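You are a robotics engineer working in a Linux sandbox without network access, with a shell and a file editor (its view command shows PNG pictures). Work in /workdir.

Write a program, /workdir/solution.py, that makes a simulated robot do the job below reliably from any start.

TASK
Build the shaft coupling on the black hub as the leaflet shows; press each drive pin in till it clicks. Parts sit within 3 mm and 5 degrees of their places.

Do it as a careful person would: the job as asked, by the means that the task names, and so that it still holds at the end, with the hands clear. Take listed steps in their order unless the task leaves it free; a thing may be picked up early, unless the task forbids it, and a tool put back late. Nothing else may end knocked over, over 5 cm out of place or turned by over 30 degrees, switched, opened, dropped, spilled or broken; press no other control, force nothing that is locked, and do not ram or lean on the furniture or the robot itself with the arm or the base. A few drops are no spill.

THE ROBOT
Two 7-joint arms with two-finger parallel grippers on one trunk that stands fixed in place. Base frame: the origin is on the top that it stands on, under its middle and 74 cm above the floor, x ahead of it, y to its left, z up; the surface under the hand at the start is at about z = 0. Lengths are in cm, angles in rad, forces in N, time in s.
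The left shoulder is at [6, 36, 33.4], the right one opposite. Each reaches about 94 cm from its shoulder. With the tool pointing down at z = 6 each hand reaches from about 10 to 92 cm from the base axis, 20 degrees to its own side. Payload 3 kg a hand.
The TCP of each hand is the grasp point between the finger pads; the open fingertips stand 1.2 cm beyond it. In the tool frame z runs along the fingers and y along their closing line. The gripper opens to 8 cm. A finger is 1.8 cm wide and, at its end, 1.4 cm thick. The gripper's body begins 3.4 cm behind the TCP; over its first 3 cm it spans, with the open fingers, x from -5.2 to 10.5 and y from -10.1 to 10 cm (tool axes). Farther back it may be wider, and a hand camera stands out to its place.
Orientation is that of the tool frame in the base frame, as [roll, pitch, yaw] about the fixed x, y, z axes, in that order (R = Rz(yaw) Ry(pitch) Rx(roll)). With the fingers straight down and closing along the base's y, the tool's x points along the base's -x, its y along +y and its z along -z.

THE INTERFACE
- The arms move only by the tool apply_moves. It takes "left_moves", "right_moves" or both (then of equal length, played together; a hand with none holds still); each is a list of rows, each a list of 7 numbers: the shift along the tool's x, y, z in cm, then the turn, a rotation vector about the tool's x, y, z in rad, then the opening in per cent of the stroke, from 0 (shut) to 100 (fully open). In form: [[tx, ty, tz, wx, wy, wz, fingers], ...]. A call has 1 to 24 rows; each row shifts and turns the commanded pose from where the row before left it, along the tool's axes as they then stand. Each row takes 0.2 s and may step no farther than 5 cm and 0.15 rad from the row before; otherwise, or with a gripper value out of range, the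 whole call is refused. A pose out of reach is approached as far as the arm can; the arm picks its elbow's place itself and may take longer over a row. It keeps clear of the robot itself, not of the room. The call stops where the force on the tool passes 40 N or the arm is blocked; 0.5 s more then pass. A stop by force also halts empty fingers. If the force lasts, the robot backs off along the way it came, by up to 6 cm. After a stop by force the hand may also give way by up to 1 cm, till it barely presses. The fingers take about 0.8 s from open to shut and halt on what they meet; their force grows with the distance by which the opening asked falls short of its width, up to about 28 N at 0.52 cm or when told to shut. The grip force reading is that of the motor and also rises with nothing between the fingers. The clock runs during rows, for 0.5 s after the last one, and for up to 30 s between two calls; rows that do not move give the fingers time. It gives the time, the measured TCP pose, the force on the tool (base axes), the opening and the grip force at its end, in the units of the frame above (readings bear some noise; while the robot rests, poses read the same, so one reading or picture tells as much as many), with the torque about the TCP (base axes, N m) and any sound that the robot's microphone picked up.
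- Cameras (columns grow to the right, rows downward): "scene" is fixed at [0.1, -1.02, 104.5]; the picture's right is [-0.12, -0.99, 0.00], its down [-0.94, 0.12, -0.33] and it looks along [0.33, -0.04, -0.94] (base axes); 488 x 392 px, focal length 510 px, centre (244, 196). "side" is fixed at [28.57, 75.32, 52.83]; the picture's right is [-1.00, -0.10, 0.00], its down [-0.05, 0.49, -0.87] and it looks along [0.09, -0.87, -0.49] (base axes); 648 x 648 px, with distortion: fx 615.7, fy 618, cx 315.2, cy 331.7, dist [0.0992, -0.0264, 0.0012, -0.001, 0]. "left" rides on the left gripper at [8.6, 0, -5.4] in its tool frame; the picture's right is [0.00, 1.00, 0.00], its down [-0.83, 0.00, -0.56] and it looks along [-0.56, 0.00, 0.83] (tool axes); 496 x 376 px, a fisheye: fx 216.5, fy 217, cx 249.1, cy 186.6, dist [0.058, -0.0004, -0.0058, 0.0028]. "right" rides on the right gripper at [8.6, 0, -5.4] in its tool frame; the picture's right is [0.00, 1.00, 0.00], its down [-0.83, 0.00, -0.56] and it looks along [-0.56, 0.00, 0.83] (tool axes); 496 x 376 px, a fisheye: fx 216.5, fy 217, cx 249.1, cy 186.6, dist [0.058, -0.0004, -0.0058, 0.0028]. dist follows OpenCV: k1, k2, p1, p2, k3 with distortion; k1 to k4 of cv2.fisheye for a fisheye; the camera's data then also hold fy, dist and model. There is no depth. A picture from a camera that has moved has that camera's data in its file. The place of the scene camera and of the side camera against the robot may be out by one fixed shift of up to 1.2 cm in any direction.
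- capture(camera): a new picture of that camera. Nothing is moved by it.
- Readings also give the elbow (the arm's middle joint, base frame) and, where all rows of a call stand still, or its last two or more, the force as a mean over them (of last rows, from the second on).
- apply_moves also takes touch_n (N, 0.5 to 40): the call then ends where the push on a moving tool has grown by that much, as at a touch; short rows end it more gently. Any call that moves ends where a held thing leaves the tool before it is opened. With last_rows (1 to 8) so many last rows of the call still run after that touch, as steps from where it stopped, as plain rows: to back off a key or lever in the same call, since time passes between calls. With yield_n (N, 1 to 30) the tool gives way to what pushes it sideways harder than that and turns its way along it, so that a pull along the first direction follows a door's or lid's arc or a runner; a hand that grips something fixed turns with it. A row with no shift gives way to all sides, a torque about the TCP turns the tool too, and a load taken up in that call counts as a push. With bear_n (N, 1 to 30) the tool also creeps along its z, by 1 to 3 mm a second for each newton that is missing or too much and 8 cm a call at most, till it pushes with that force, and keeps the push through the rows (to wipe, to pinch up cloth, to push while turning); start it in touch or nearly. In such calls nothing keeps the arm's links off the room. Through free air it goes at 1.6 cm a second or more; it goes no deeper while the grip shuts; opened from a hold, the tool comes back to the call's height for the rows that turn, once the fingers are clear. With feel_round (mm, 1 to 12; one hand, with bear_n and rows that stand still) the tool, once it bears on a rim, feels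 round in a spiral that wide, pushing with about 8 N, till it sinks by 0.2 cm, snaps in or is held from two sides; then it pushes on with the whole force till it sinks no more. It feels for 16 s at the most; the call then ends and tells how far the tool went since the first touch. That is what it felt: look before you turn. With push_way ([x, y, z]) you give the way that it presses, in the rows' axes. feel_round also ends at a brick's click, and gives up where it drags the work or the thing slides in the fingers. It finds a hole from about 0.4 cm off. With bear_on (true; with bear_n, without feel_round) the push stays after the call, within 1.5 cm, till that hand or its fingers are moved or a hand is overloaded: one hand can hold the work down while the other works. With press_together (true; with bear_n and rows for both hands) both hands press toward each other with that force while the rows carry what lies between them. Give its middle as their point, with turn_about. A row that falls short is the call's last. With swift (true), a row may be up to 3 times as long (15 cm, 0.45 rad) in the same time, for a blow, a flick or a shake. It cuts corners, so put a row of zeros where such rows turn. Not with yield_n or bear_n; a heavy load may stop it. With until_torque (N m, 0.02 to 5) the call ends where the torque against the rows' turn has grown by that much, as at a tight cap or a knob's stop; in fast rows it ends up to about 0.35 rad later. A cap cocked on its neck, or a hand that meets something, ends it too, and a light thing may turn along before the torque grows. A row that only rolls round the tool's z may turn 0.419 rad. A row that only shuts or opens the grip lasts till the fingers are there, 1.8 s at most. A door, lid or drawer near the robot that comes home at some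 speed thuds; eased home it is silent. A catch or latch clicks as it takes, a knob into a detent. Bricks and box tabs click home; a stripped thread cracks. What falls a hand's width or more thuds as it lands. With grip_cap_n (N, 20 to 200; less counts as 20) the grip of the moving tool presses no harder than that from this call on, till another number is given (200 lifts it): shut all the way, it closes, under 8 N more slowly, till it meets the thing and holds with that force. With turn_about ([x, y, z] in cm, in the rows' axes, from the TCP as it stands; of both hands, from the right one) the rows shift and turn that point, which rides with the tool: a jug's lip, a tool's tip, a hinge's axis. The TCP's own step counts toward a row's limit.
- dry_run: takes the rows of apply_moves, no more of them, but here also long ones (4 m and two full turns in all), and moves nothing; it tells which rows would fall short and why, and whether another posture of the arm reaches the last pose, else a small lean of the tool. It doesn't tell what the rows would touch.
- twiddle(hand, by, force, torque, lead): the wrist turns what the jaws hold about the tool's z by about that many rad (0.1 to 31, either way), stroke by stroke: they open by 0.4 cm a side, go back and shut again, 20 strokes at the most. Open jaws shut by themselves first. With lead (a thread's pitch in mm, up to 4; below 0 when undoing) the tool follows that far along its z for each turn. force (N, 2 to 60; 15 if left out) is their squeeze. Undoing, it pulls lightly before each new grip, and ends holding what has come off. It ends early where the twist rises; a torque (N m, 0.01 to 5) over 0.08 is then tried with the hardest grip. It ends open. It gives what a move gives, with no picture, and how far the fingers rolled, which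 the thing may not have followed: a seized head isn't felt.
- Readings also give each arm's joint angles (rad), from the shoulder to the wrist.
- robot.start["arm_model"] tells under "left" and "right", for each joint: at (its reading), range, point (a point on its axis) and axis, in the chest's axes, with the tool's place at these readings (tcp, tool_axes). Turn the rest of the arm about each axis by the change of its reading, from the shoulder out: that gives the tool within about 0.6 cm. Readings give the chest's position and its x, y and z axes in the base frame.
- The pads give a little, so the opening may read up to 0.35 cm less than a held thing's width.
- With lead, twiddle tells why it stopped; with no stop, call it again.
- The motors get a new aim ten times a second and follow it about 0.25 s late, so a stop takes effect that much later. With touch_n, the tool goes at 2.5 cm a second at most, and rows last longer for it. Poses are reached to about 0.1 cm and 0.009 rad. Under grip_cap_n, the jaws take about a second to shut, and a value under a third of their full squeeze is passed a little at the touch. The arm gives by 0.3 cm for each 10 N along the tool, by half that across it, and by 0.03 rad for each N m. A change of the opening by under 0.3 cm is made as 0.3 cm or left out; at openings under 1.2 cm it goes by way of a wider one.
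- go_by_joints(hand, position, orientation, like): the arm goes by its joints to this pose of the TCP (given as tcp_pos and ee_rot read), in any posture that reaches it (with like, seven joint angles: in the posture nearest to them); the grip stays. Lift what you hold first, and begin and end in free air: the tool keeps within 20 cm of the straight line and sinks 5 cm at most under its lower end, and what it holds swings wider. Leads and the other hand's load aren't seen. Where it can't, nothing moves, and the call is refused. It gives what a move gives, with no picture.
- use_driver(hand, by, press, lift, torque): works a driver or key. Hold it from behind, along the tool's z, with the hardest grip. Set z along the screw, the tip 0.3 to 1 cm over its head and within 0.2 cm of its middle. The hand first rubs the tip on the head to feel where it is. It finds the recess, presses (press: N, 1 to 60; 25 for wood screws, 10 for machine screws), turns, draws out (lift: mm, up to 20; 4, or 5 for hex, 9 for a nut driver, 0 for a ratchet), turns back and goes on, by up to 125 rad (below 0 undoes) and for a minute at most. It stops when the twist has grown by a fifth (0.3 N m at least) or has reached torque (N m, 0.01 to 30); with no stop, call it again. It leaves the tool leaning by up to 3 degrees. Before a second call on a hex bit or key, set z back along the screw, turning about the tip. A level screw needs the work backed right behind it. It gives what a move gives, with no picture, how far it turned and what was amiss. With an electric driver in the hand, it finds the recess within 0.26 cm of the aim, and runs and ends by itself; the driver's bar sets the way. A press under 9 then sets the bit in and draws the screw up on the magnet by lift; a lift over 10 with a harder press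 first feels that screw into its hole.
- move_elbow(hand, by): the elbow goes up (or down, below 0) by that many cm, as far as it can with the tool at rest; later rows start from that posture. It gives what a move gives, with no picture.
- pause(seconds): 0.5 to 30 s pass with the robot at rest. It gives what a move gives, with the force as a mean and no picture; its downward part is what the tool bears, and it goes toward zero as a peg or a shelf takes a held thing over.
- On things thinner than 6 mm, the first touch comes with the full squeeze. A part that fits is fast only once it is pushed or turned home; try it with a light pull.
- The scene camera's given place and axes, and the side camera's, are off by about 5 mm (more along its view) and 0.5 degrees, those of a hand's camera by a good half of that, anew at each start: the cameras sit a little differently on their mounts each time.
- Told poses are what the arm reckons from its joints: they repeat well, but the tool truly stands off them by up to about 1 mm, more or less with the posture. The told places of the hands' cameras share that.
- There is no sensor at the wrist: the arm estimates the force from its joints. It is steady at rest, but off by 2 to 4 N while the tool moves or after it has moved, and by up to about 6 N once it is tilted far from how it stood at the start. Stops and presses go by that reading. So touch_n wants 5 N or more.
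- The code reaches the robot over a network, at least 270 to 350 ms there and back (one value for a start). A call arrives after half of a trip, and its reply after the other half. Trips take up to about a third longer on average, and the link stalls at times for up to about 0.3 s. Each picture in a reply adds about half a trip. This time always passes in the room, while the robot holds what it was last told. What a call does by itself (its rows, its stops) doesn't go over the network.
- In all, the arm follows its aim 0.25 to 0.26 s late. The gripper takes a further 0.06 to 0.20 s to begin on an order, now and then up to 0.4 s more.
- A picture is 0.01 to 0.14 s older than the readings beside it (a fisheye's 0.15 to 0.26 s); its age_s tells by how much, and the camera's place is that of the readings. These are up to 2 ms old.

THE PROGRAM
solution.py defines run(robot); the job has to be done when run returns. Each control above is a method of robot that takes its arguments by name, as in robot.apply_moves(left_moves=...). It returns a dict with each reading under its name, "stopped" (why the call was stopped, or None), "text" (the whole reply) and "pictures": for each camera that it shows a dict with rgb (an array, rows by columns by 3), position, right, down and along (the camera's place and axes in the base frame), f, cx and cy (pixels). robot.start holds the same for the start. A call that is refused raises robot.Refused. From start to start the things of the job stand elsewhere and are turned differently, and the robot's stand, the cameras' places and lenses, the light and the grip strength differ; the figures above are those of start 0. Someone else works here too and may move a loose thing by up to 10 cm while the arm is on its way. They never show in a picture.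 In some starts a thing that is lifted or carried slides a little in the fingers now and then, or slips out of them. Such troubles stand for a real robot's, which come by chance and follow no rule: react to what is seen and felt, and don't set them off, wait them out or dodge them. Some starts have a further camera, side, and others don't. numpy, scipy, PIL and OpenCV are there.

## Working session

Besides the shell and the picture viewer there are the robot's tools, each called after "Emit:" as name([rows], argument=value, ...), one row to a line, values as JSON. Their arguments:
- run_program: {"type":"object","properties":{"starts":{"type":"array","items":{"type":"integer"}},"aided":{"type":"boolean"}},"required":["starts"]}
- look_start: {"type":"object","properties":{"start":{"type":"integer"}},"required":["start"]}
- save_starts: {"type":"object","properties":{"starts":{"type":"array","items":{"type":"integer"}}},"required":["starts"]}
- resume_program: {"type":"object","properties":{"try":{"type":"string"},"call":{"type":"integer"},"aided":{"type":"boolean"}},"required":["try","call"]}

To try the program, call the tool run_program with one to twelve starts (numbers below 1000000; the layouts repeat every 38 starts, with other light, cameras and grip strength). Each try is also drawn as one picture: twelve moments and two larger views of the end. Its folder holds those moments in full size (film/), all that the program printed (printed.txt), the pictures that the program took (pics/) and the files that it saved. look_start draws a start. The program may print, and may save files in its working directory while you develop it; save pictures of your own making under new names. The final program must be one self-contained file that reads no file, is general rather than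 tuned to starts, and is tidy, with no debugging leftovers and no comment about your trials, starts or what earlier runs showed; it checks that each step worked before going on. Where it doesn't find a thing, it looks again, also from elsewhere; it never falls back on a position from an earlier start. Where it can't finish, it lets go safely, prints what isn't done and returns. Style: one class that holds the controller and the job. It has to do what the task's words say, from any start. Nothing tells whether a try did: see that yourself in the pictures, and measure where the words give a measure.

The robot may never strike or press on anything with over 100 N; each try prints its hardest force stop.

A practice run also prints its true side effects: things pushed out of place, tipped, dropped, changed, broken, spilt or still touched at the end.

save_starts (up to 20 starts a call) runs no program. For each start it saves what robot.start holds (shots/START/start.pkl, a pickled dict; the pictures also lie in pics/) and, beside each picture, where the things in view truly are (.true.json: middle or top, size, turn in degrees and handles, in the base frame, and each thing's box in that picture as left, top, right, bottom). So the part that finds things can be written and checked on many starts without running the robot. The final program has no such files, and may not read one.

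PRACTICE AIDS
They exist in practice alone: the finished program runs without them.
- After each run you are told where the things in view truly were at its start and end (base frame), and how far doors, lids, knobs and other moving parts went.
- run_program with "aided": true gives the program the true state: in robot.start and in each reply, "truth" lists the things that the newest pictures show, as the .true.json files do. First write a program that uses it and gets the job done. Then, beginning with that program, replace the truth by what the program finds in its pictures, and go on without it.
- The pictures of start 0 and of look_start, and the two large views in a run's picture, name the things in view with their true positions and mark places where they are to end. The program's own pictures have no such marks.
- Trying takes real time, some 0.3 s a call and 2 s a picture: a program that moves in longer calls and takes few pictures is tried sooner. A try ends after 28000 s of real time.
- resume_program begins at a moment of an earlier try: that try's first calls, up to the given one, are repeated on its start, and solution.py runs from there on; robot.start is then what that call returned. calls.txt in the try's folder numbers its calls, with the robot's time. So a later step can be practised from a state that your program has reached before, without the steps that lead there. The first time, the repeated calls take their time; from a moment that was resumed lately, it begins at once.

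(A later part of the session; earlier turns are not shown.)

View /workdir/v/a.png

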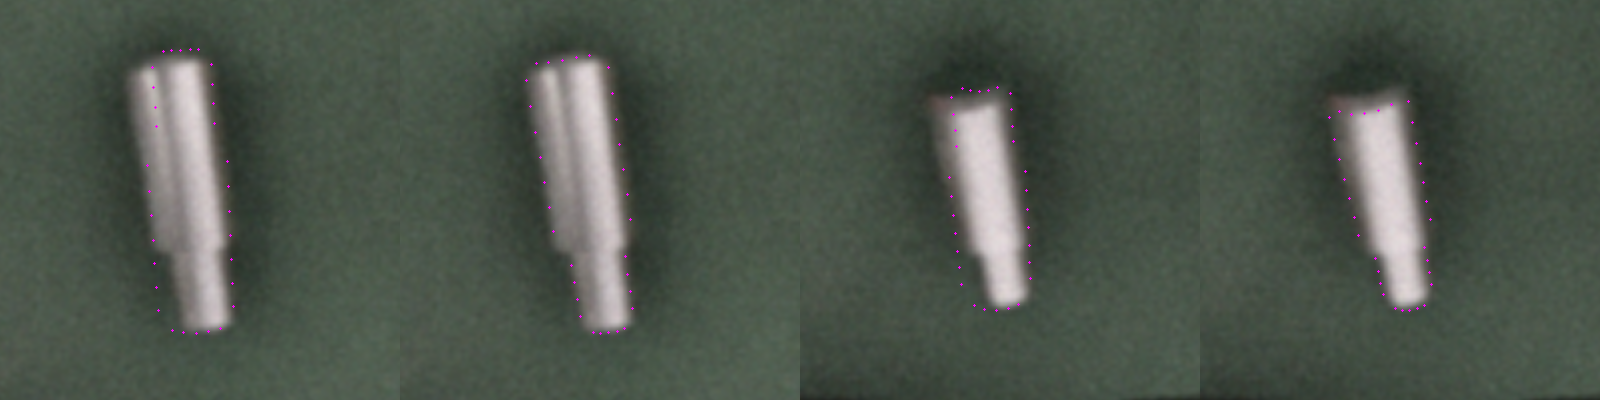

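```bash
cd /workdir; ls; wc -l src/*; cat src/a_head.py src/b_motion.py
```

```text
base.py
base2.py
build.sh
cam.py
core.py
e1.py
e2.py
ed.py
exp.py
exp_build.py
final.sh
fix3.npy
k0.py
kin.py
lay.py
layouts.pkl
meas.py
moved.py
off.py
pics
probe.pkl
proxy.py
racks.py
runs
sh.sh
shots
show.sh
slides.py
solution.py
src
src_v1
src_v2
st.py
start0
t.py
t2.py
tools.py
tr.sh
v
  171 src/a_head.py
  154 src/a_vision.py
  262 src/b_motion.py
  184 src/c_see.py
  109 src/d_survey.py
  114 src/e_plan.py
  197 src/f_handle.py
  138 src/g_job.py
 1329 total
"""Builds the pin-and-buffer shaft coupling on the black hub. Lengths in cm, angles in rad.

The hand cameras find the parts. Rings are picked from above and threaded under force guard. A pin lies
flat, so one hand picks it up and gives it to the other, which takes its thick end and presses it home.
"""
from itertools import chain, product
from types import SimpleNamespace as Record

import cv2
import numpy as np
from scipy.optimize import least_squares
from scipy.spatial.transform import Rotation

OTHER = {"left": "right", "right": "left"}
UP = np.array([0.0, 0.0, 1.0])
SIXTH = np.pi / 3
AZIMUTHS = np.arange(24) * np.pi / 12

# The arm: upper arm, forearm and wrist-to-TCP offsets, each in its own link's axes.
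UPPER_ARM, FOREARM, HAND = np.array([[8.25, 0, 31.6], [-8.25, 0, 38.4], [-8.8, 0, 20.7]])
LENS = np.array([8.6, 0, -5.4])
STROKE, TIP = 8.0, 1.2
SELF_GUARD = 10.3  # the robot keeps its hands this far from a shoulder's axis

# The parts. The "cover" is the silver driven hub. `seat` is the height of a part's underside once it is
# fitted, `grip` that of the TCP over the underside, and `width` what the jaws close on.
FACE, BOLT_RADIUS, PIN_TOP = 3.8, 4.66, 6.85
PIN_SHANK, PIN_THIN, SPIGOT_TOP, BOSS_TOP, COVER_HOLE = 3.0, 0.5, 5.4, 4.6, 1.39
PARTS = {
    "hub": Record(radius=6.8, height=FACE, grip=5.45, width=2.4),
    "spacer": Record(radius=2.3, bore=1.22, height=0.9, seat=FACE, grip=1.4, width=4.6),
    "pin": Record(radius=0.7, height=4.5, seat=PIN_TOP - 4.5, grip=4.3, width=1.4),
    "collar": Record(radius=1.2, bore=0.74, height=0.8, seat=FACE, grip=1.4, width=2.4),
    "buffer": Record(radius=1.3, bore=0.73, height=2.0, seat=FACE + 0.8, grip=1.6, width=2.6),
    "cover": Record(radius=6.8, bore=1.25, height=1.75, seat=FACE + 0.9, grip=3.6, width=5.0),
}
PIN = PARTS["pin"]
HOLES, CENTRE = range(6), 6
STEPS = [("spacer", CENTRE), *product(("pin", "collar", "buffer"), HOLES), ("cover", CENTRE)]
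TRIES = 16
FREE_HEIGHT = 10.5
TILTS = (0.0, 0.25, -0.25, 0.5, 0.65, -0.37, 0.8, -0.45, 0.88, 0.95, -0.6)
RACK_TOP, LEAFLET_TOP, LEAFLET_LEAN = 2.0, 27.0, 0.5
SURVEY = [(45, -14), (48, -40), (28, -42), (20, -14), (20, 14), (45, 14), (48, 40), (28, 42)]
SEARCH = [(x, y * side) for side in (-1, 1) for x, y in ((34, 8), (14, 8), (2, 18), (24, 26), (44, 28), (62, 34),
                                                          (60, 54), (42, 56), (22, 56))]


def turn_y(a):
    c, s, o = np.cos(a), np.sin(a), np.zeros_like(a)
    return np.stack([c, o, s, o, o + 1, o, -s, o, c], -1).reshape(np.shape(a) + (3, 3))


def turn_z(a):
    c, s, o = np.cos(a), np.sin(a), np.zeros_like(a)
    return np.stack([c, -s, o, s, c, o, o, o, o + 1], -1).reshape(np.shape(a) + (3, 3))


def wrap(a, period=2 * np.pi):
    return (a + period / 2) % period - period / 2


def heading(a):
    return np.stack([np.cos(a), np.sin(a), np.zeros_like(a)], -1)


def at(xy, z=0.0):
    return np.array([xy[0], xy[1], z], float)


def apart(a, b):
    return float(np.hypot(a[0] - b[0], a[1] - b[1]))


def changed(record, **changes):
    return Record(**{**vars(record), **changes})


def downward(azimuth, tilt=0.0):
    """Tool axes with the fingers down and the camera toward azimuth; tilt raises the camera."""
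    return turn_z(azimuth) @ np.diag([1.0, -1.0, -1.0]) @ turn_y(tilt)


def azimuth_of(axes):
    return float(np.arctan2(axes[0, 1], -axes[1, 1]))


def way_out(axes):
    """The way in which a hand leaves the table: back along its fingers and upward."""
    return (UP - axes[:, 2]) / np.linalg.norm(UP - axes[:, 2])


def circle(centre, radius, count=32):
    outward = heading(np.arange(count) * 2 * np.pi / count)
    return centre + radius * outward, outward


def block(xy, top, radius=0.0, half=(0.0, 0.0), yaw=0.0, bottom=-9.0, lean=0.0):
    """An obstacle: an upright box with rounded corners, leaning along its own x."""
    return [xy[0], xy[1], yaw, half[0], half[1], radius, bottom, top, lean]


def gaps(balls, blocks):
    """For each set of balls (..., n, 4), the least distance to any of the blocks."""
    least = np.full(balls.shape[:-2], 99.0)
    low, high = balls[..., :3].reshape(-1, 3).min(0) - 12, balls[..., :3].reshape(-1, 3).max(0) + 12
    for x, y, yaw, hx, hy, radius, bottom, top, lean in blocks:
        span = np.hypot(hx, hy) + radius + abs(lean) * top
        if not (low[0] - span < x < high[0] + span and low[1] - span < y < high[1] + span and low[2] < top):
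            continue
        dx, dy, z = balls[..., 0] - x, balls[..., 1] - y, balls[..., 2]
        u = (np.abs(dx * np.cos(yaw) + dy * np.sin(yaw) - lean * z) - hx) / np.hypot(1, lean)
        v = np.abs(dy * np.cos(yaw) - dx * np.sin(yaw)) - hy
        side = np.hypot(np.maximum(u, 0), np.maximum(v, 0)) + np.minimum(np.maximum(u, v), 0) - radius
        over = np.maximum(z - top, bottom - z)
        gap = np.hypot(np.maximum(side, 0), np.maximum(over, 0)) + np.minimum(np.maximum(side, over), 0)
        least = np.minimum(least, (gap - balls[..., 3]).min(-1))
    return least


def placed(balls, position, axes):
    """Tool-frame balls (n, 4) in the base frame, for one pose or a stack of poses."""
    centres = np.asarray(position)[..., None, :] + balls[:, :3] @ np.swapaxes(axes, -1, -2)
    return np.concatenate([centres, np.broadcast_to(balls[:, 3:], centres.shape[:-1] + (1,))], -1)


def finger_balls(opening, sides=(-1, 1)):
    return np.array([[x, side * (opening / 2 + share * min(2.65, 1.4 + 0.35 * (TIP - z))), z, 0.0]
                     for z in (TIP, 0.5, -0.3, -1.2, -2.3, -3.4) for x in (-0.9, 0, 0.9)
                     for share in (0, 0.33, 0.67, 1) for side in sides])


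def load_balls(load):
    """Points on the outside of a held part, in the tool frame."""
    part = PARTS[load.kind]
    points = np.concatenate([circle(z * UP, part.radius, 8 + 4 * int(part.radius))[0] for z in (0, part.height)])
    return placed(np.c_[points, np.zeros(len(points))], load.base, load.axes)


TOP = block((0, 0), 0, half=(200, 200), bottom=-99)
BODY = np.array([[x, y, z, 1.0] for x, z in ((-1.3, -4.4), (1.3, -4.4), (-2.2, -7), (2.2, -7), (-2.2, -9), (2.2, -9))
                 for y in np.linspace(-9.3, 9.3, 13)]
                + [[-4.7, y, z, 0.6] for y in (-1.5, 0, 1.5) for z in (-4.9, -6.3, -7.7, -9)]
                + [[8.4, y, -6.9, 2.1] for y in (-0.8, 0.8)]
                + [[6, 0, -9, 2], [0, 0, -13, 5.5], [0, 0, -18, 5.5], [0, 0, -24, 5.5]])


class CouplingBuilder:
    """Drives the robot and does the job. A step that fails raises RuntimeError."""

    def __init__(self, robot):
        self.robot = robot
        self.reading = robot.start
        self.clicked = False
        self.arms = {}
        for hand in OTHER:
            model = robot.start["arm_model"][hand]
            way = np.sign(model["axis"][0][2])
            low, high = np.array(model["range"]).T
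            self.arms[hand] = Record(
                shoulder=np.array(model["point"][0]) + robot.start["chest position"], low=low, high=high,
                signs=np.array([way, 1, way, 1, way, 1, way]), aim=self.pose(hand), opening=STROKE, load=None,
                parked=False, bad_poses=[], lens_fix=np.zeros(6), table_colour=np.array([80.0, 98.0, 83.0]))
            self.arms[hand].resting = self.arm_blocks(hand, self.easiest(hand, *self.rest_pose(hand))[0])
        self.parts = []
        self.hub = None
        self.stacks = [[] for _ in range(CENTRE + 1)]
        self.unchecked = None  # the hand and its load, from the moment that a part may have come off on the hub
        self.rack = []
        self.table = np.array([[-5.0, -48.0], [68.0, 48.0]])  # two corners; a cautious guess till it has been seen
        self.leaflet = block((70, 0), LEAFLET_TOP, half=(20, 60))

    # ------------------------------------------------------------------ kinematics

    def pose(self, hand):
        axes = Rotation.from_euler("xyz", self.reading[hand + "_ee_rot"]).as_matrix()
        return np.array(self.reading[hand + "_tcp_pos"], float), axes

    def joints(self, hand):
        return np.array(self.reading[hand + "_joint angles"], float)

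    def forward(self, hand, joints):
        """TCP, tool axes and balls along the links, for one posture or a stack of them."""
        arm = self.arms[hand]
        q = np.moveaxis(np.asarray(joints) * arm.signs, -1, 0)
        upper = turn_z(q[0]) @ turn_y(q[1]) @ turn_z(q[2])
        fore = upper @ turn_y(q[3])
        palm = fore @ turn_z(q[4]) @ turn_y(q[5])
        elbow = arm.shoulder + upper @ UPPER_ARM
        wrist = elbow + fore @ FOREARM
        centres = np.stack([(arm.shoulder + elbow) / 2] + [elbow + (wrist - elbow) * k / 4 for k in range(5)], -2)
        links = np.concatenate([centres, np.full(centres.shape[:-1] + (1,), 8.0)], -1)
        return wrist + palm @ HAND, palm @ turn_z(q[6]), links

    def postures(self, hand, position, axes):
        """The postures that reach a pose, found by sweeping the last joint."""
        arm = self.arms[hand]
        q7 = np.linspace(arm.low[6], arm.high[6], 96) * arm.signs[6]
        palm = axes @ turn_z(-q7)
        reach = position - palm @ HAND - arm.shoulder
        a, b = np.linalg.norm(UPPER_ARM), np.linalg.norm(FOREARM)
        with np.errstate(invalid="ignore"):
            q4 = (np.arctan2(UPPER_ARM[0], UPPER_ARM[2]) - np.arctan2(FOREARM[0], FOREARM[2])
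                  + np.arccos(((reach ** 2).sum(-1) - a * a - b * b) / (2 * a * b)))
            seen = turn_y(-q4) @ UPPER_ARM + FOREARM
            u, v, w = np.einsum("nij,ni->jn", palm, reach)
            spread = np.arccos(seen[:, 2] / np.hypot(u, w))
        found = []
        for flip in (1, -1):
            q6 = wrap(np.arctan2(-u, w) + flip * spread)
            q5 = wrap(np.arctan2(0, seen[:, 0]) - np.arctan2(v, u * np.cos(q6) + w * np.sin(q6)))
            upper = palm @ turn_y(-q6) @ turn_z(-q5) @ turn_y(-q4)
            for e in (1, -1):
                found.append(np.stack([np.arctan2(e * upper[:, 1, 2], e * upper[:, 0, 2]),
                                       e * np.arccos(np.clip(upper[:, 2, 2], -1, 1)),
                                       np.arctan2(e * upper[:, 2, 1], -e * upper[:, 2, 0]), q4, q5, q6, q7], -1))
        found = np.concatenate(found) * arm.signs
        return found[((found > arm.low + 0.08) & (found < arm.high - 0.08)).all(1)]

    def easiest(self, hand, position, axes, near=None):
        """The least strained posture for a pose and its strain, or (None, inf)."""
        arm = self.arms[hand]
        q = self.postures(hand, position, axes)
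        if not len(q):
            return None, np.inf
        slack = np.minimum(q - arm.low, arm.high - q)
        strain = q[:, 2] ** 2 + 0.5 * q[:, 4] ** 2 + (np.maximum(0, 0.6 - slack) ** 2) @ [8, 8, 8, 4, 8, 8, 8]
        best = (strain if near is None else strain + 5 * ((q - near) ** 2).sum(1)).argmin()
        return q[best], strain[best]

    # ------------------------------------------------------------------ obstacles

    def fixtures(self):
        """The robot's mast and arm bases, the wall, the leaflet and the rack."""
        blocks = [block((0, 0), 8, 5.3), block((-2.5, 0), 12.3, half=(9.6, 2.8), bottom=9.5),
                  block((1.7, 0), 100, 2.5, lean=-0.17), block((self.table[1, 0] + 20, 0), 200, half=(20, 200)), self.leaflet]
        for arm in self.arms.values():
            blocks.append(block(arm.shoulder - [6, 0, 0], 14, 9, half=(4.8, 0)))
            blocks.append(block(arm.shoulder, 42, 8))
        return blocks + self.rack

    def site(self, index, hub=None):
        """Where one of the six holes, or the centre, of the hub lies."""
        hub = hub or self.hub
        return hub.xy + (index != CENTRE) * BOLT_RADIUS * heading(hub.yaw + index * SIXTH)[:2]

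    def stack_blocks(self, stacks, hub=None):
        return [block(self.site(index, hub), PARTS[kind].seat + PARTS[kind].height, PARTS[kind].radius)
                for index, stack in enumerate(stacks) for kind in stack]

    def part_blocks(self, part):
        shape = PARTS[part.kind]
        if part.kind == "pin":
            return [block(part.xy, 2 * PIN.radius, 0.2, (PIN.height / 2 - 0.2, PIN.radius - 0.2), part.yaw)]
        blocks = [block(part.xy, shape.height, shape.radius)]
        if part.kind in ("hub", "cover"):
            blocks.append(block(part.xy, SPIGOT_TOP if part.kind == "hub" else BOSS_TOP, shape.width / 2))
        return blocks

    def hub_blocks(self):
        return self.part_blocks(self.hub) + self.stack_blocks(self.stacks) if self.hub else []

    def obstacles(self, without=None):
        blocks = self.fixtures() + ([] if without is self.hub else self.hub_blocks())
        return blocks + [b for part in self.parts if part is not without for b in self.part_blocks(part)]

    def arm_blocks(self, hand, joints):
        """An arm as an obstacle for the other one."""
        position, axes, links = self.forward(hand, joints)
        balls = np.concatenate([links, placed(BODY[:-6:4], position, axes), placed(BODY[-5:], position, axes)])
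        return ([block(self.arms[hand].shoulder, 42, 13.5, bottom=20)]
                + [block(b, b[2] + b[3], b[3], bottom=b[2] - b[3]) for b in balls])

    def tool_balls(self, hand):
        arm = self.arms[hand]
        return np.concatenate([BODY, finger_balls(arm.opening)] + ([load_balls(arm.load)] if arm.load else []))

    def costs(self, hand, positions, axes, fingers, blocks, approach=6.0, room=0.5):
        """How awkward it is to come along the fingers into each of the poses; inf where it cannot be done."""
        way = [positions - back * axes[:, :, 2] for back in np.arange(0, approach + 1, 2.0)]
        other = self.arms[OTHER[hand]].resting
        guarded = [block(arm.shoulder, 42, SELF_GUARD) for arm in self.arms.values()] + other
        finger_gap = np.min([gaps(placed(fingers, point, axes), blocks) for point in way[:3]], 0)
        body_gap = np.min([gaps(placed(BODY, point, axes), blocks + guarded) for point in way[::2]], 0)
        body_gap = np.minimum(body_gap, 0.35 + gaps(placed(BODY, positions, axes), [TOP]))
        possible = (finger_gap > 0.12) & (body_gap > room)
        for position, turned in self.arms[hand].bad_poses:
            possible &= (np.linalg.norm(positions - position, axis=1) > 7) | (np.abs(axes - turned).max((1, 2)) > 0.2)
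        costs = np.where(possible, 3 * np.maximum(0, 1 - finger_gap) + np.maximum(0, 2 - body_gap), np.inf)
        for points in way[::3]:
            for k in np.flatnonzero(np.isfinite(costs)):
                q, strain = self.easiest(hand, points[k], axes[k])
                natural = q is not None and q[2] ** 2 + 0.5 * q[4] ** 2 < 1.5
                clear = natural and gaps(self.forward(hand, q)[2][2:], self.fixtures() + other) > 2 * room - 0.7
                costs[k] += strain / len(way[::3]) if clear else np.inf
        return costs

    # ------------------------------------------------------------------ motion

    def holds(self, hand, width):
        """Whether the jaws bear on something that wide. Rubber makes them flutter, so a bad reading is repeated."""
        for _ in range(3):
            if abs(self.reading[hand + "_width"] - width + 0.2) < 0.4 and self.reading[hand + "_grip_force"] > 3:
                return True
            self.reading = self.robot.pause(seconds=0.7)
        return False

    def take_reply(self, hand, reply, may_fall_short=False):
        """Keeps the readings; tells whether the hand got where it was sent."""
        arm = self.arms[hand]
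        self.reading = reply
        self.clicked |= any(sound in reply["text"] for sound in ("snap", "click"))
        arm.parked = False
        goal, short = arm.aim, "out of reach" in reply["text"]
        if short or reply["stopped"]:
            arm.aim = self.pose(hand)
        if arm.load and not self.holds(hand, arm.load.grasp.width):
            kind, arm.load = arm.load.kind, None
            raise RuntimeError(f"the {kind} slipped out of the {hand} hand")
        if short and not may_fall_short:
            arm.bad_poses.append(goal)
            raise RuntimeError(f"the {hand} arm falls short of its goal")
        return not (short or reply["stopped"])

    def move(self, hand, position=None, axes=None, step=4.0, rest=0, may_fall_short=False, **options):
        """Straight line to a pose; tells whether it ran through."""
        arm = self.arms[hand]
        start, turned = arm.aim
        position = start if position is None else np.asarray(position, float)
        axes = turned if axes is None else axes
        turn = Rotation.from_matrix(turned.T @ axes).as_rotvec()
        count = int(np.ceil(max(np.linalg.norm(position - start) / step, np.linalg.norm(turn) / 0.12, 1e-6)))
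        fingers = 100 * arm.opening / STROKE
        rows = []
        for _ in range(count):
            rows.append([*(turned.T @ (position - start) / count).tolist(), *(turn / count).tolist(), fingers])
            turned = turned @ Rotation.from_rotvec(turn / count).as_matrix()
        rows += [[0, 0, 0, 0, 0, 0, fingers]] * rest
        arm.aim = position, axes
        for first in range(0, len(rows), 24):
            reply = self.robot.apply_moves(**{hand + "_moves": rows[first:first + 24]}, **options)
            if not self.take_reply(hand, reply, may_fall_short):
                return False
        if "bear_n" in options:
            arm.aim = self.pose(hand)
        return True

    def withdraw(self, hand, z=FREE_HEIGHT):
        """Back along the fingers up to a height, and straight up from where the arm can go no farther that way."""
        for back in (-self.arms[hand].aim[1][:, 2], UP):
            position = self.arms[hand].aim[0]
            if position[2] < z - 0.1 and back[2] > 0.5:
                self.move(hand, position + back * (z - position[2]) / back[2], step=2.5, may_fall_short=True)
                if self.reading["stopped"]:
                    raise RuntimeError(f"the {hand} hand is caught on something")

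    def set_fingers(self, hand, opening, **options):
        self.arms[hand].opening = float(np.clip(opening, 0, STROKE))
        self.move(hand, **options)
        return self.reading[hand + "_width"]

    def way_is_clear(self, hand, postures, blocks, room):
        """Whether a way by the joints keeps so much room; less will do near ends that have less."""
        path = np.concatenate([np.linspace(a, b, int(np.abs(b - a).max() / 0.03) + 3)
                               for a, b in zip(postures, postures[1:])])
        position, axes, links = self.forward(hand, path)
        from_start, from_goal = (np.linalg.norm(position - position[k], axis=1) for k in (0, -1))
        for balls in (placed(self.tool_balls(hand), position, axes), links[:, 2:]):
            gap = gaps(balls, blocks)
            near_ends = np.minimum(gap[0] + room / 20 * from_start, gap[-1] + room / 20 * from_goal) - 0.3
            if (gap < np.minimum(room, near_ends)).any():
                return False
        return True

    def follow(self, hand, start, goal):
        """One leg by the joints. A leg that the robot refuses is halved, or if short, made in a straight line."""
        position, axes, _ = self.forward(hand, goal)
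        try:
            reply = self.robot.go_by_joints(hand=hand, position=position.tolist(), like=goal.tolist(),
                                            orientation=Rotation.from_matrix(axes).as_euler("xyz").tolist())
        except self.robot.Refused:
            if np.abs(goal - start).max() > 0.6 or np.linalg.norm(position - self.pose(hand)[0]) > 14:
                self.follow(hand, start, (start + goal) / 2)
                self.follow(hand, (start + goal) / 2, goal)
                return
            arrived = self.move(hand, position, axes, step=2.5)
        else:
            self.arms[hand].aim = position, axes
            arrived = self.take_reply(hand, reply)
        if not arrived:
            raise RuntimeError(f"the {hand} arm was stopped on its way: {self.reading['stopped']}")

    def route(self, hand, position, axes):
        """Postures that lead through free air to a pose, over higher points if need be; None if there is no way."""
        start, here = self.joints(hand), self.pose(hand)
        goal, _ = self.easiest(hand, position, axes)
        blocks = self.obstacles() + self.arm_blocks(OTHER[hand], self.joints(OTHER[hand])) + [TOP]
        high_point, _ = self.easiest(hand, at((40, self.arms[hand].shoulder[1] / 2), 30), downward(np.pi))
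        low_ways = (0, 0, False), (0, 6, False), (6, 0, False), (6, 6, False)
        high_ways = (0, 14, False), (14, 0, False), (14, 14, False), (0, 0, True), (14, 14, True), (25, 25, True)
        ways = [*product((3.0, 1.5), low_ways), *product((3.0, 1.5), high_ways), *product([0.6], low_ways + high_ways)]
        for room, (out_here, out_there, detour) in ways * (goal is not None):
            route = [start]
            if out_here:
                route.append(self.easiest(hand, here[0] + out_here * way_out(here[1]), here[1], start)[0])
            if detour:
                route.append(high_point)
            if out_there:
                route.append(self.easiest(hand, position + out_there * way_out(axes), axes, goal)[0])
            route = [q for q in route if q is not None] + [goal]
            if self.way_is_clear(hand, route, blocks, room):
                return route
        return None

    def travel(self, hand, position, axes, alone=True):
        """Goes to a pose, by default after the other arm has made way."""
        if alone:
            self.park(OTHER[hand])
        route = self.route(hand, position, axes)
        if not route:
            self.arms[hand].bad_poses.append((position, axes))
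            raise RuntimeError(f"the {hand} arm finds no way to {np.round(position)}")
        for start, goal in zip(route, route[1:]):
            self.follow(hand, start, goal)

    def rest_pose(self, hand):
        side = np.sign(self.arms[hand].shoulder[1])
        return at(self.arms[hand].shoulder + [32, 22 * side, 0], 44), downward(np.pi + 0.5 * side)

    def park(self, hand):
        if not self.arms[hand].parked:
            self.travel(hand, *self.rest_pose(hand), alone=False)
            self.arms[hand].parked = True
```

```bash
cd /workdir; cat src/f_handle.py
```

```text
    # ------------------------------------------------------------------ handling

    def lower(self, hand, position, slow_for, axes=None, force=10.0, step=0.18, **options):
        """Along the fingers to a position under force guard, slowly at the end; tells whether it got there untouched."""
        axes = self.arms[hand].aim[1] if axes is None else axes
        return (self.move(hand, position - slow_for * axes[:, 2], axes, step=0.5, touch_n=10.0, **options)
                and self.move(hand, position, step=step, touch_n=force, **options))

    def close_on(self, hand, kind, width):
        """Grips a part, a rubber buffer only so hard that it stays round."""
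        if kind == "buffer":
            self.set_fingers(hand, width + 0.15, rest=1)
        self.set_fingers(hand, width - 0.5 if kind == "buffer" else 0, rest=1)
        if self.reading["stopped"]:
            self.move(hand, rest=4)
        if not self.holds(hand, width):
            self.release(hand, width + 1.0)
            raise RuntimeError(f"the {hand} hand has not got hold of the {kind}")

    def release(self, hand, opening):
        self.arms[hand].load = None
        self.set_fingers(hand, opening, rest=2)

    def grip(self, part, grasp):
        """From above a part down around it and shut."""
        hand = grasp.hand
        position, axes = self.grasp_pose(part, grasp)
        self.arms[hand].opening = grasp.opening
        arrived = self.lower(hand, position, 0.5, axes=axes, step=0.25, may_fall_short=True)
        if not arrived and np.linalg.norm(self.pose(hand)[0] - position) > 0.4:
            self.arms[hand].bad_poses.append((position, axes))
            raise RuntimeError(f"the fingers do not get down beside the {part.kind}")
        self.close_on(hand, part.kind, grasp.width)

    def pick(self, part, grasp):
        """Checks from two places that a part lies still, grips it and lifts it. False if it lay otherwise."""
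        hand, yaw, tilt = grasp.hand, part.yaw, max(grasp.tilt, 0)
        first = self.look_at([hand], at(part.xy, 0.8), 13 + 2 * PARTS[part.kind].radius + 6 * tilt, tilt, yaw + grasp.turn)
        self.note(first)
        if (not any(part is known for known in self.parts) or abs(wrap(part.yaw - yaw)) > 1
                or np.isinf(self.grasp_costs(hand, part, [grasp])[0])):
            return False
        position, axes = self.grasp_pose(part, grasp)
        self.travel(hand, position - 5.5 * axes[:, 2], axes)
        if grasp.tilt > -0.3:
            second = self.look(hand)
            again = self.measure([second], part)
            if again.fit < 0.3 or apart(again.xy, part.xy) > 0.4:
                self.note(second)
                return False
            vars(part).update(vars(self.measure([first, second], part)))
        self.grip(part, grasp)
        position, axes = self.pose(hand)
        base, turned = at(part.xy), turn_z(part.yaw)
        base -= axes[:, 1] * (axes[:, 1] @ (base - position))
        if part.kind == "pin":
            base, turned = base + turned @ [PIN.height / 2, 0, PIN.radius], turned @ turn_y(-np.pi / 2)
        self.arms[hand].load = Record(kind=part.kind, base=axes.T @ (base - position), axes=axes.T @ turned, grasp=grasp)
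        self.parts = [known for known in self.parts if known is not part]
        self.withdraw(hand)
        return True

    def put_down(self, hand, wanted=lambda part: True, keep_out=()):
        """Lays what a hand holds on a free spot, if possible one that is as wanted."""
        load = self.arms[hand].load
        grasp = changed(load.grasp, opening=load.grasp.width + 1.0, room=0.5)
        for attempt in range(3):
            part = Record(kind=load.kind, range=99.0)
            choice = None
            for xy in self.free_spots(part, keep_out)[:60:3]:
                turns = AZIMUTHS[::2]
                laid = [changed(part, xy=xy, yaw=yaw) for yaw in turns]
                positions, axes = map(np.array, zip(*(self.grasp_pose(p, grasp) for p in laid)))
                costs = self.costs(hand, positions, axes, finger_balls(grasp.opening), self.obstacles())
                options = [laid[k] for k in np.argsort(costs) if np.isfinite(costs[k])]
                good = next((p for p in options if wanted(p)), None)
                choice = good or choice or next(iter(options), None)
                if good:
                    break
            if choice is None:
                break
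            self.note(self.look_at([hand], at(choice.xy), 18, 0.6 * grasp.tilt, choice.yaw + grasp.turn))
            if np.isfinite(self.grasp_costs(hand, choice, [grasp])[0]) and gaps(
                    np.r_[choice.xy, 0.5, self.span(choice)][None], self.obstacles()) > 1.0:
                position, axes = self.grasp_pose(choice, grasp)
                self.travel(hand, position - 6 * axes[:, 2], axes)
                self.lower(hand, position - 0.05 * UP, 1.2, force=7.0)
                self.release(hand, grasp.opening)
                self.withdraw(hand)
                self.parts.append(choice)
                return
        raise RuntimeError(f"there is no free spot for the {load.kind}")

    def hand_over(self, giver):
        """The other hand takes the pin by its thick end, so that it points along the fingers."""
        taker = OTHER[giver]
        side = np.sign(self.arms[giver].shoulder[1])
        position, axes = at((42, -15 * side), 18), downward(side * (np.pi / 2 + 0.1), -0.35)
        load = self.arms[giver].load
        taking = axes @ np.array([[0, 0, 1], [0, -1, 0], [1, 0, 0]])
        thick_end = position + axes @ (load.base - [PIN.height, 0, 0])
        grip = thick_end + (PIN.height - PIN.grip) * taking[:, 2]
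        self.travel(giver, position, axes)
        self.travel(taker, grip - 7 * taking[:, 2], taking, alone=False)
        try:
            self.arms[taker].opening = PIN.width + 1.5
            if not self.move(taker, grip, step=0.45, touch_n=10.0):
                raise RuntimeError("the taking hand bumped against the pin")
            self.close_on(taker, "pin", PIN.width)
            self.release(giver, PIN.width + 1.5)
            slanted = Record(hand=taker, turn=0.0, tilt=1.0, width=PIN.width, offset=np.array([-1.4, 0, 2.8]))
            self.arms[taker].load = Record(kind="pin", base=PIN.grip * UP, axes=downward(0.0), grasp=slanted)
        finally:
            leaving = giver if self.arms[taker].load else taker
            self.move(leaving, self.arms[leaving].aim[0] - 9 * self.arms[leaving].aim[1][:, 2], step=2.5)
        return taker

    def thread(self, hand, kind, home):
        """Brings a held part down into its place, feeling for the way in where it meets a rim."""
        def short():
            return self.pose(hand)[0][2] - home[2]

        entry = {"spacer": SPIGOT_TOP, "pin": FACE}.get(kind, PIN_TOP) - PARTS[kind].seat
        if self.lower(hand, home + (entry - 0.8) * UP, 1.3, force=6.0, step=0.1) and kind != "pin":
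            self.move(hand, home - 0.1 * UP, step=0.2, touch_n=8.0)
        self.robot.note("SHORT", kind, self.clicked, np.round(self.pose(hand)[0] - home, 2))
        for _ in range(2):
            if short() > (0.85 if kind == "pin" else 0.25):
                self.move(hand, rest=4, bear_n=12.0, feel_round=4.0)
        if short() > entry - 0.5:
            raise RuntimeError(f"the {kind} does not find its way in")
        if kind == "pin" and not self.clicked:
            self.move(hand, at(self.arms[hand].aim[0], home[2] - 0.9), step=0.13, touch_n=28.0)

    def press(self, hand, kind, xy):
        """Presses a part on the hub down with the fingertips; tells how far it then stands proud."""
        shape = PARTS[kind]
        top = at(xy, shape.seat + (BOSS_TOP if kind == "cover" else shape.height) + TIP)
        self.withdraw(hand, max(FREE_HEIGHT, top[2] + 2.5))
        self.set_fingers(hand, 0 if kind == "pin" else 2 * shape.bore + 0.45)
        self.lower(hand, top - 1.2 * UP, 2.0, force=32.0 if kind == "pin" else 14.0, step=0.15)
        proud = self.pose(hand)[0][2] - top[2]
        self.robot.note("PRESS", kind, self.clicked, round(proud, 2))
        self.withdraw(hand, max(FREE_HEIGHT, top[2] + proud + 1.5))
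        return proud

    def seat(self, hand, index):
        """Puts what a hand holds in its place on the hub."""
        load = self.arms[hand].load
        kind, shape = load.kind, PARTS[load.kind]
        turns = np.arange(6) * SIXTH + load.grasp.turn if kind == "cover" else AZIMUTHS
        cost, azimuth = self.best_seat(hand, kind, index, turns)
        if np.isinf(cost):
            raise RuntimeError(f"the {hand} hand cannot reach the {kind}'s place")
        turn = azimuth - self.hub.yaw
        view = self.look_at_hub(hand, azimuth, *((17, 0.0, 0.0) if kind == "cover" else ()))
        if kind == "cover":
            shift, twist, fit = self.measure_load(view)
            self.robot.note("INHAND", kind, np.round(load.base, 2), np.round(load.axes @ shift, 2), round(twist, 3), round(fit, 2))
            load.base, turn = load.base + load.axes @ shift, turn - twist
        axes = downward(self.hub.yaw + turn)
        home = at(self.site(index), shape.seat) - axes @ load.base
        self.unchecked = Record(hand=hand, load=load, turn=turn)
        self.travel(hand, home + (PIN_TOP + 1.5 - shape.seat) * UP, axes)
        self.clicked = False
        self.thread(hand, kind, home)
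        self.release(hand, shape.width + 0.6)
        self.check_seat(index)

    def check_seat(self, index):
        """Makes sure of the part under the hand by its click or by touch. One that stays proud is taken off again."""
        hand, load = self.unchecked.hand, self.unchecked.load
        kind, shape = load.kind, PARTS[load.kind]
        position, axes = self.pose(hand)
        xy = self.site(index) + axes[:2, 1] * (axes[:2, 1] @ (position[:2] - self.site(index)))
        proud = 0.0 if kind == "pin" and self.clicked else self.press(hand, kind, xy)
        self.robot.note("SHOWS", kind, index, self.clicked, round(proud, 2), self.robot.fitted(kind, self.site(index)))
        if abs(proud) < (0.4 if kind != "pin" or self.clicked else 0.15):
            self.stacks[index].append(kind)
        elif proud > 0:
            self.set_fingers(hand, shape.width + 1.2)
            self.lower(hand, at(xy, shape.seat + shape.grip + proud - 0.1), 0.5)
            self.close_on(hand, kind, shape.width)
            self.arms[hand].load = load
            self.withdraw(hand, PIN_TOP + 1.5 + shape.grip)
            raise RuntimeError(f"the {kind} does not go home")
        self.unchecked = None
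        self.withdraw(hand)

    def check_again(self, index):
        """Comes back to a place on the hub after trouble there, to feel whether the part has stayed."""
        hand, shape = self.unchecked.hand, PARTS[self.unchecked.load.kind]
        self.look_at_hub(hand, self.hub.yaw + self.unchecked.turn, 18)
        self.travel(hand, at(self.site(index), PIN_TOP + 2.5 + shape.grip), downward(self.hub.yaw + self.unchecked.turn))
        self.clicked = False
        self.check_seat(index)
```

```bash
cd /workdir; cat src/g_job.py src/e_plan.py
```

```text
    # ------------------------------------------------------------------ the job

    def loose(self, kind):
        """The loose parts of a kind, those near the hub first; searches the table if none is known."""
        def known():
            return sorted((part for part in self.parts if part.kind == kind), key=lambda part: apart(part.xy, self.hub.xy))

        for spots, height in ((SURVEY, 40), (SEARCH, 32)):
            if not known():
                self.sweep(spots, height, known)
        if not known():
            raise RuntimeError(f"no {kind} is to be seen")
        return known()

    def set_aside(self, parts, wanted=lambda part: True, keep_out=()):
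        """One try at laying the first of the parts that a hand can get at on a free spot, or else one in the way."""
        for part in chain(parts, chain.from_iterable(map(self.blockers, parts))):
            grasp = self.any_grasp(part)
            if grasp:
                if self.pick(part, grasp):
                    self.put_down(grasp.hand, wanted, keep_out)
                return
        for part in parts:
            self.note(self.look_at(OTHER, at(part.xy), 20))
        raise RuntimeError(f"no hand can get at the {parts[0].kind}")

    def place_hub(self):
        """One try at bringing the hub where the hands reach all of it; tells whether it is there."""
        goal = self.hub_place()
        if apart(goal, self.hub.xy) < 1:
            return True
        way = [block(xy, FACE, PARTS["hub"].radius + 1.5) for xy in np.linspace(self.hub.xy, goal, 5)]
        in_the_way = [part for part in self.parts if gaps(np.r_[part.xy, 1, self.span(part)][None], way) < 0]
        if in_the_way:
            self.set_aside(in_the_way, keep_out=[block(goal, FACE, 11)] + way)
            return False
        grasp = self.any_grasp(self.hub, self.obstacles(self.hub) + self.part_blocks(self.hub)[:1])
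        if not grasp:
            return True
        hand = grasp.hand
        self.look_at_hub(hand, self.hub.yaw + grasp.turn, tilt=grasp.tilt)
        position, axes = self.grasp_pose(self.hub, grasp)
        self.travel(hand, position - 5.5 * axes[:, 2], axes)
        self.grip(self.hub, grasp)
        position, by = self.arms[hand].aim[0], at(goal - self.hub.xy)
        try:
            for waypoint in (position + 0.6 * UP, position + 0.6 * UP + by, position + by):
                self.move(hand, waypoint, step=0.4)
        finally:
            self.hub.xy = self.hub.xy + (self.pose(hand)[0] - position)[:2]
            self.release(hand, grasp.opening)
        self.withdraw(hand)
        for hand in OTHER:
            self.calibrate(hand)
        return False

    def make_room(self):
        """One try at laying aside a part that the pins on the hub would hem in; tells whether there is none."""
        built = self.fixtures() + self.part_blocks(self.hub) + self.stack_blocks([["pin"] for _ in HOLES])
        hemmed = [part for part in self.parts if not self.any_grasp(part, built, [1]) and self.any_grasp(part)]
        if hemmed:
            self.set_aside(hemmed)
        return not hemmed

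    def fetch(self, kind, index):
        """Brings a part to its place. One that lies badly for that is only laid better."""
        seat_costs = {hand: self.best_seat(hand, kind, index)[0] for hand in OTHER}
        if np.isinf(min(seat_costs.values())):
            raise RuntimeError(f"no hand reaches the {kind}'s place")
        parts = self.loose(kind)
        for part in parts:
            grasp = self.direct_grasp(part, seat_costs)
            if grasp:
                if self.pick(part, grasp):
                    self.seat(self.hand_over(grasp.hand) if kind == "pin" else grasp.hand, index)
                return
        self.set_aside(parts, lambda laid: self.direct_grasp(laid, seat_costs))

    def fit(self, kind, index):
        """One try at fitting a part; tells whether it is fitted."""
        if self.unchecked:
            self.check_again(index)
        else:
            self.fetch(kind, index)
        return kind in self.stacks[index]

    def clear_hands(self):
        """Brings both hands into free air, empty."""
        for hand, arm in self.arms.items():
            if not arm.load and self.reading[hand + "_grip_force"] > 3 and self.reading[hand + "_width"] > 0.3:
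                self.release(hand, self.reading[hand + "_width"] + 1.2)
            self.withdraw(hand)
        for hand, arm in self.arms.items():
            if arm.load:
                self.put_down(hand)

    def persist(self, step, *arguments):
        """Tries a step till it tells that it is done."""
        for arm in self.arms.values():
            arm.bad_poses = []
        for _ in range(TRIES):
            try:
                self.clear_hands()
                if step(*arguments):
                    return
            except (RuntimeError, self.robot.Refused) as trouble:
                print(f"Trouble: {trouble}")
                self.robot.note("TROUBLE", trouble)
        raise RuntimeError(f"{step.__name__} fails {TRIES} times over")

    def stand_down(self):
        """Leaves both hands empty and clear of the work, as far as that can be done."""
        for step, *arguments in ((self.clear_hands,), *product((self.let_go, self.park), OTHER)):
            try:
                step(*arguments)
            except (RuntimeError, self.robot.Refused) as trouble:
                print(f"Trouble: {trouble}")

    def let_go(self, hand):
        """Sets a part that is still held down on whatever lies below."""
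        load = self.arms[hand].load
        if load:
            self.move(hand, at(self.pose(hand)[0]), step=0.3, touch_n=7.0, may_fall_short=True)
            self.release(hand, load.grasp.width + 1.0)
            self.withdraw(hand, self.pose(hand)[0][2] + 8)

    def build(self):
        try:
            for step in (self.survey, self.place_hub, self.make_room):
                self.persist(step)
            for kind, index in STEPS:
                self.persist(self.fit, kind, index)
        except RuntimeError as trouble:
            print(f"Giving up: {trouble}")
        self.stand_down()
        missing = [kind for kind, index in STEPS if kind not in self.stacks[index]]
        print("Not fitted: " + ", ".join(missing) if missing else "The coupling is built.")

    # ------------------------------------------------------------------ planning

    @staticmethod
    def grasp_pose(part, grasp):
        """Where the tool holds a lying part. A grasp's turn and offset count from the part's own axes."""
        return at(part.xy) + turn_z(part.yaw) @ grasp.offset, downward(part.yaw + grasp.turn, grasp.tilt)

    def grasp_costs(self, hand, part, grasps, blocks=None):
        """The costs of grasps that share one opening and one need for room."""
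        positions, axes = map(np.array, zip(*(self.grasp_pose(part, grasp) for grasp in grasps)))
        return self.costs(hand, positions, axes, finger_balls(grasps[0].opening), blocks or self.obstacles(part),
                          room=grasps[0].room)

    @staticmethod
    def holds_on(kind, effort):
        """The ways to hold a lying part, as (width, [(turn, slide along the tool's x)]).

        Those of effort 0 suit the part's way to its place; those of more effort only serve to lay it elsewhere."""
        shape = PARTS[kind]
        slides = [(0.0,), (0.0, -0.55, 0.55), (0.0, -0.55, 0.55, -0.85, 0.85, -1.15)][effort]
        if kind != "pin":
            return [(shape.width, list(product(AZIMUTHS if effort < 2 else np.r_[AZIMUTHS, AZIMUTHS + 0.13], slides)))]
        if effort == 0:
            return [(shape.width, [(0.0, 0.4)])]
        skews = (0.0,) if effort < 2 else (0.0, -0.15, 0.15, -0.3, 0.3)
        return [(shape.width, [(turn + skew, x * np.cos(turn)) for turn in (0, np.pi) for skew in skews[:3]
                               for x in (-2.3, -1.6, -0.6, 0.5)]),
                (2 * PIN_THIN, [(0.0, 2.0), (np.pi, -2.0)]),
                (shape.height, list(product([turn + skew for turn in (-np.pi / 2, np.pi / 2) for skew in skews], slides[:5])))]

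    def best_grasp(self, hand, part, effort=0, blocks=None):
        """The best grasp by a hand, or None."""
        best = None
        for tilt, (width, holds), play in product(TILTS if effort else TILTS[:1], self.holds_on(part.kind, effort), (1.5, 0.7)):
            least = max(4 * tilt, -9 * tilt) + 1.5 * (play < 1)
            lowest = gaps(placed(np.r_[BODY, finger_balls(width)], np.zeros(3), downward(0.0, tilt)), [TOP])
            height = max(0.17 - lowest, 0 if part.kind == "pin" else PARTS[part.kind].grip)
            farthest = np.inf if part.kind == "pin" and width < PIN.height else 0.86 + 0.33 * abs(tilt)
            grasps = [Record(hand=hand, turn=turn, tilt=tilt, width=width, opening=width + play, room=0.5 if effort < 2 else 0.15,
                             offset=at(slide * heading(turn), height), cost=least + 0.5 * effort ** 2 * abs(slide))
                      for turn, slide in holds if slide * tilt < 0.15 and abs(slide) < farthest]
            if grasps and least < (best.cost if best else np.inf):
                for grasp, cost in zip(grasps, self.grasp_costs(hand, part, grasps, blocks)):
                    grasp.cost += cost
                    if grasp.cost < (best.cost if best else np.inf):
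                        best = grasp
        return best

    def best_seat(self, hand, kind, index, azimuths=AZIMUTHS, hub=None):
        """The cost and the azimuth of the best way for a hand to put a part in its place on the hub."""
        shape, hub = PARTS[kind], hub or self.hub
        before = STEPS[:STEPS.index((kind, index))]
        stacks = [[k for k, i in before if i == site != index] for site in range(CENTRE + 1)]
        azimuths = hub.yaw + azimuths
        positions = np.tile(at(self.site(index, hub), shape.seat + shape.grip), (len(azimuths), 1))
        blocks = self.fixtures() + self.stack_blocks(stacks, hub) + self.part_blocks(hub)[1:] * (index != CENTRE)
        costs = self.costs(hand, positions, downward(azimuths), finger_balls(shape.width + 0.6), blocks)
        if index != CENTRE:
            costs += 0.3 * np.cos(azimuths - hub.yaw - index * SIXTH) + 0.3
        return costs.min(), azimuths[costs.argmin()]

    def direct_grasp(self, part, seat_costs):
        """The best grasp from which the part can go straight to its place, or None."""
        options = []
        for hand in OTHER:
            seat_cost = seat_costs[OTHER[hand] if part.kind == "pin" else hand]
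            grasp = self.best_grasp(hand, part) if np.isfinite(seat_cost) else None
            if grasp:
                options.append((grasp.cost + seat_cost + 0.7 * self.arms[hand].parked, hand, grasp))
        return min(options)[2] if options else None

    def any_grasp(self, part, blocks=None, efforts=(1, 2)):
        for effort in efforts:
            grasps = [grasp for grasp in (self.best_grasp(hand, part, effort, blocks) for hand in OTHER) if grasp]
            if grasps:
                return min(grasps, key=lambda grasp: grasp.cost)
        return None

    def blockers(self, part):
        """The loose parts that keep the hands from a part."""
        grasp = self.any_grasp(part, self.fixtures() + self.hub_blocks())
        return [other for other in self.parts if grasp and other is not part
                and np.isinf(self.grasp_costs(grasp.hand, part, [grasp], self.part_blocks(other))[0])]

    @staticmethod
    def span(part):
        """How far a lying part reaches from its middle."""
        return PIN.height / 2 if part.kind == "pin" else PARTS[part.kind].radius

    def free_spots(self, part, keep_out=()):
        """Places where a part could lie with room around it, the best first."""
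        spots = np.array(list(product(np.arange(16, 60, 2.0), np.arange(-40, 41, 2.0))))
        balls = np.c_[spots, np.full(len(spots), 0.5), np.full(len(spots), self.span(part))][:, None]
        wide = [block(self.hub.xy, 5, 11), *keep_out, self.leaflet + np.array([-5] + [0] * 8)]
        room = gaps(balls, self.obstacles(part) + wide) * self.on_table(spots, 12)
        merit = np.minimum(room, 4.5) - 0.08 * np.hypot(spots[:, 0] - 38, spots[:, 1])
        return [spots[k] for k in np.argsort(-merit) if room[k] > 1.5]

    def hub_place(self):
        """The nearest place for the hub at which the hands have room to work on all of it."""
        def workable(xy, spare):
            hub = changed(self.hub, xy=xy)
            return (np.hypot(*xy) > 21 + spare and all(apart(arm.shoulder, xy) > 29 + spare for arm in self.arms.values())
                    and all(any(self.best_seat(hand, kind, index, hub=hub)[0] < 5.5 - spare for hand in OTHER)
                            for kind, index in STEPS if kind in ("collar", "cover")))

        if workable(self.hub.xy, 0):
            return self.hub.xy
        for distance, way in product(np.arange(2, 18, 1.0), (0, -0.5, 0.5, -1.0, 1.0, -1.5, 1.5)):
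            path = np.linspace(self.hub.xy, self.hub.xy + distance * heading(way)[:2], 6)
            if gaps(np.c_[path[2:], np.tile([1, PARTS["hub"].radius], (4, 1))], self.fixtures()) > 1 and workable(path[-1], 1):
                return path[-1]
        return self.hub.xy
```

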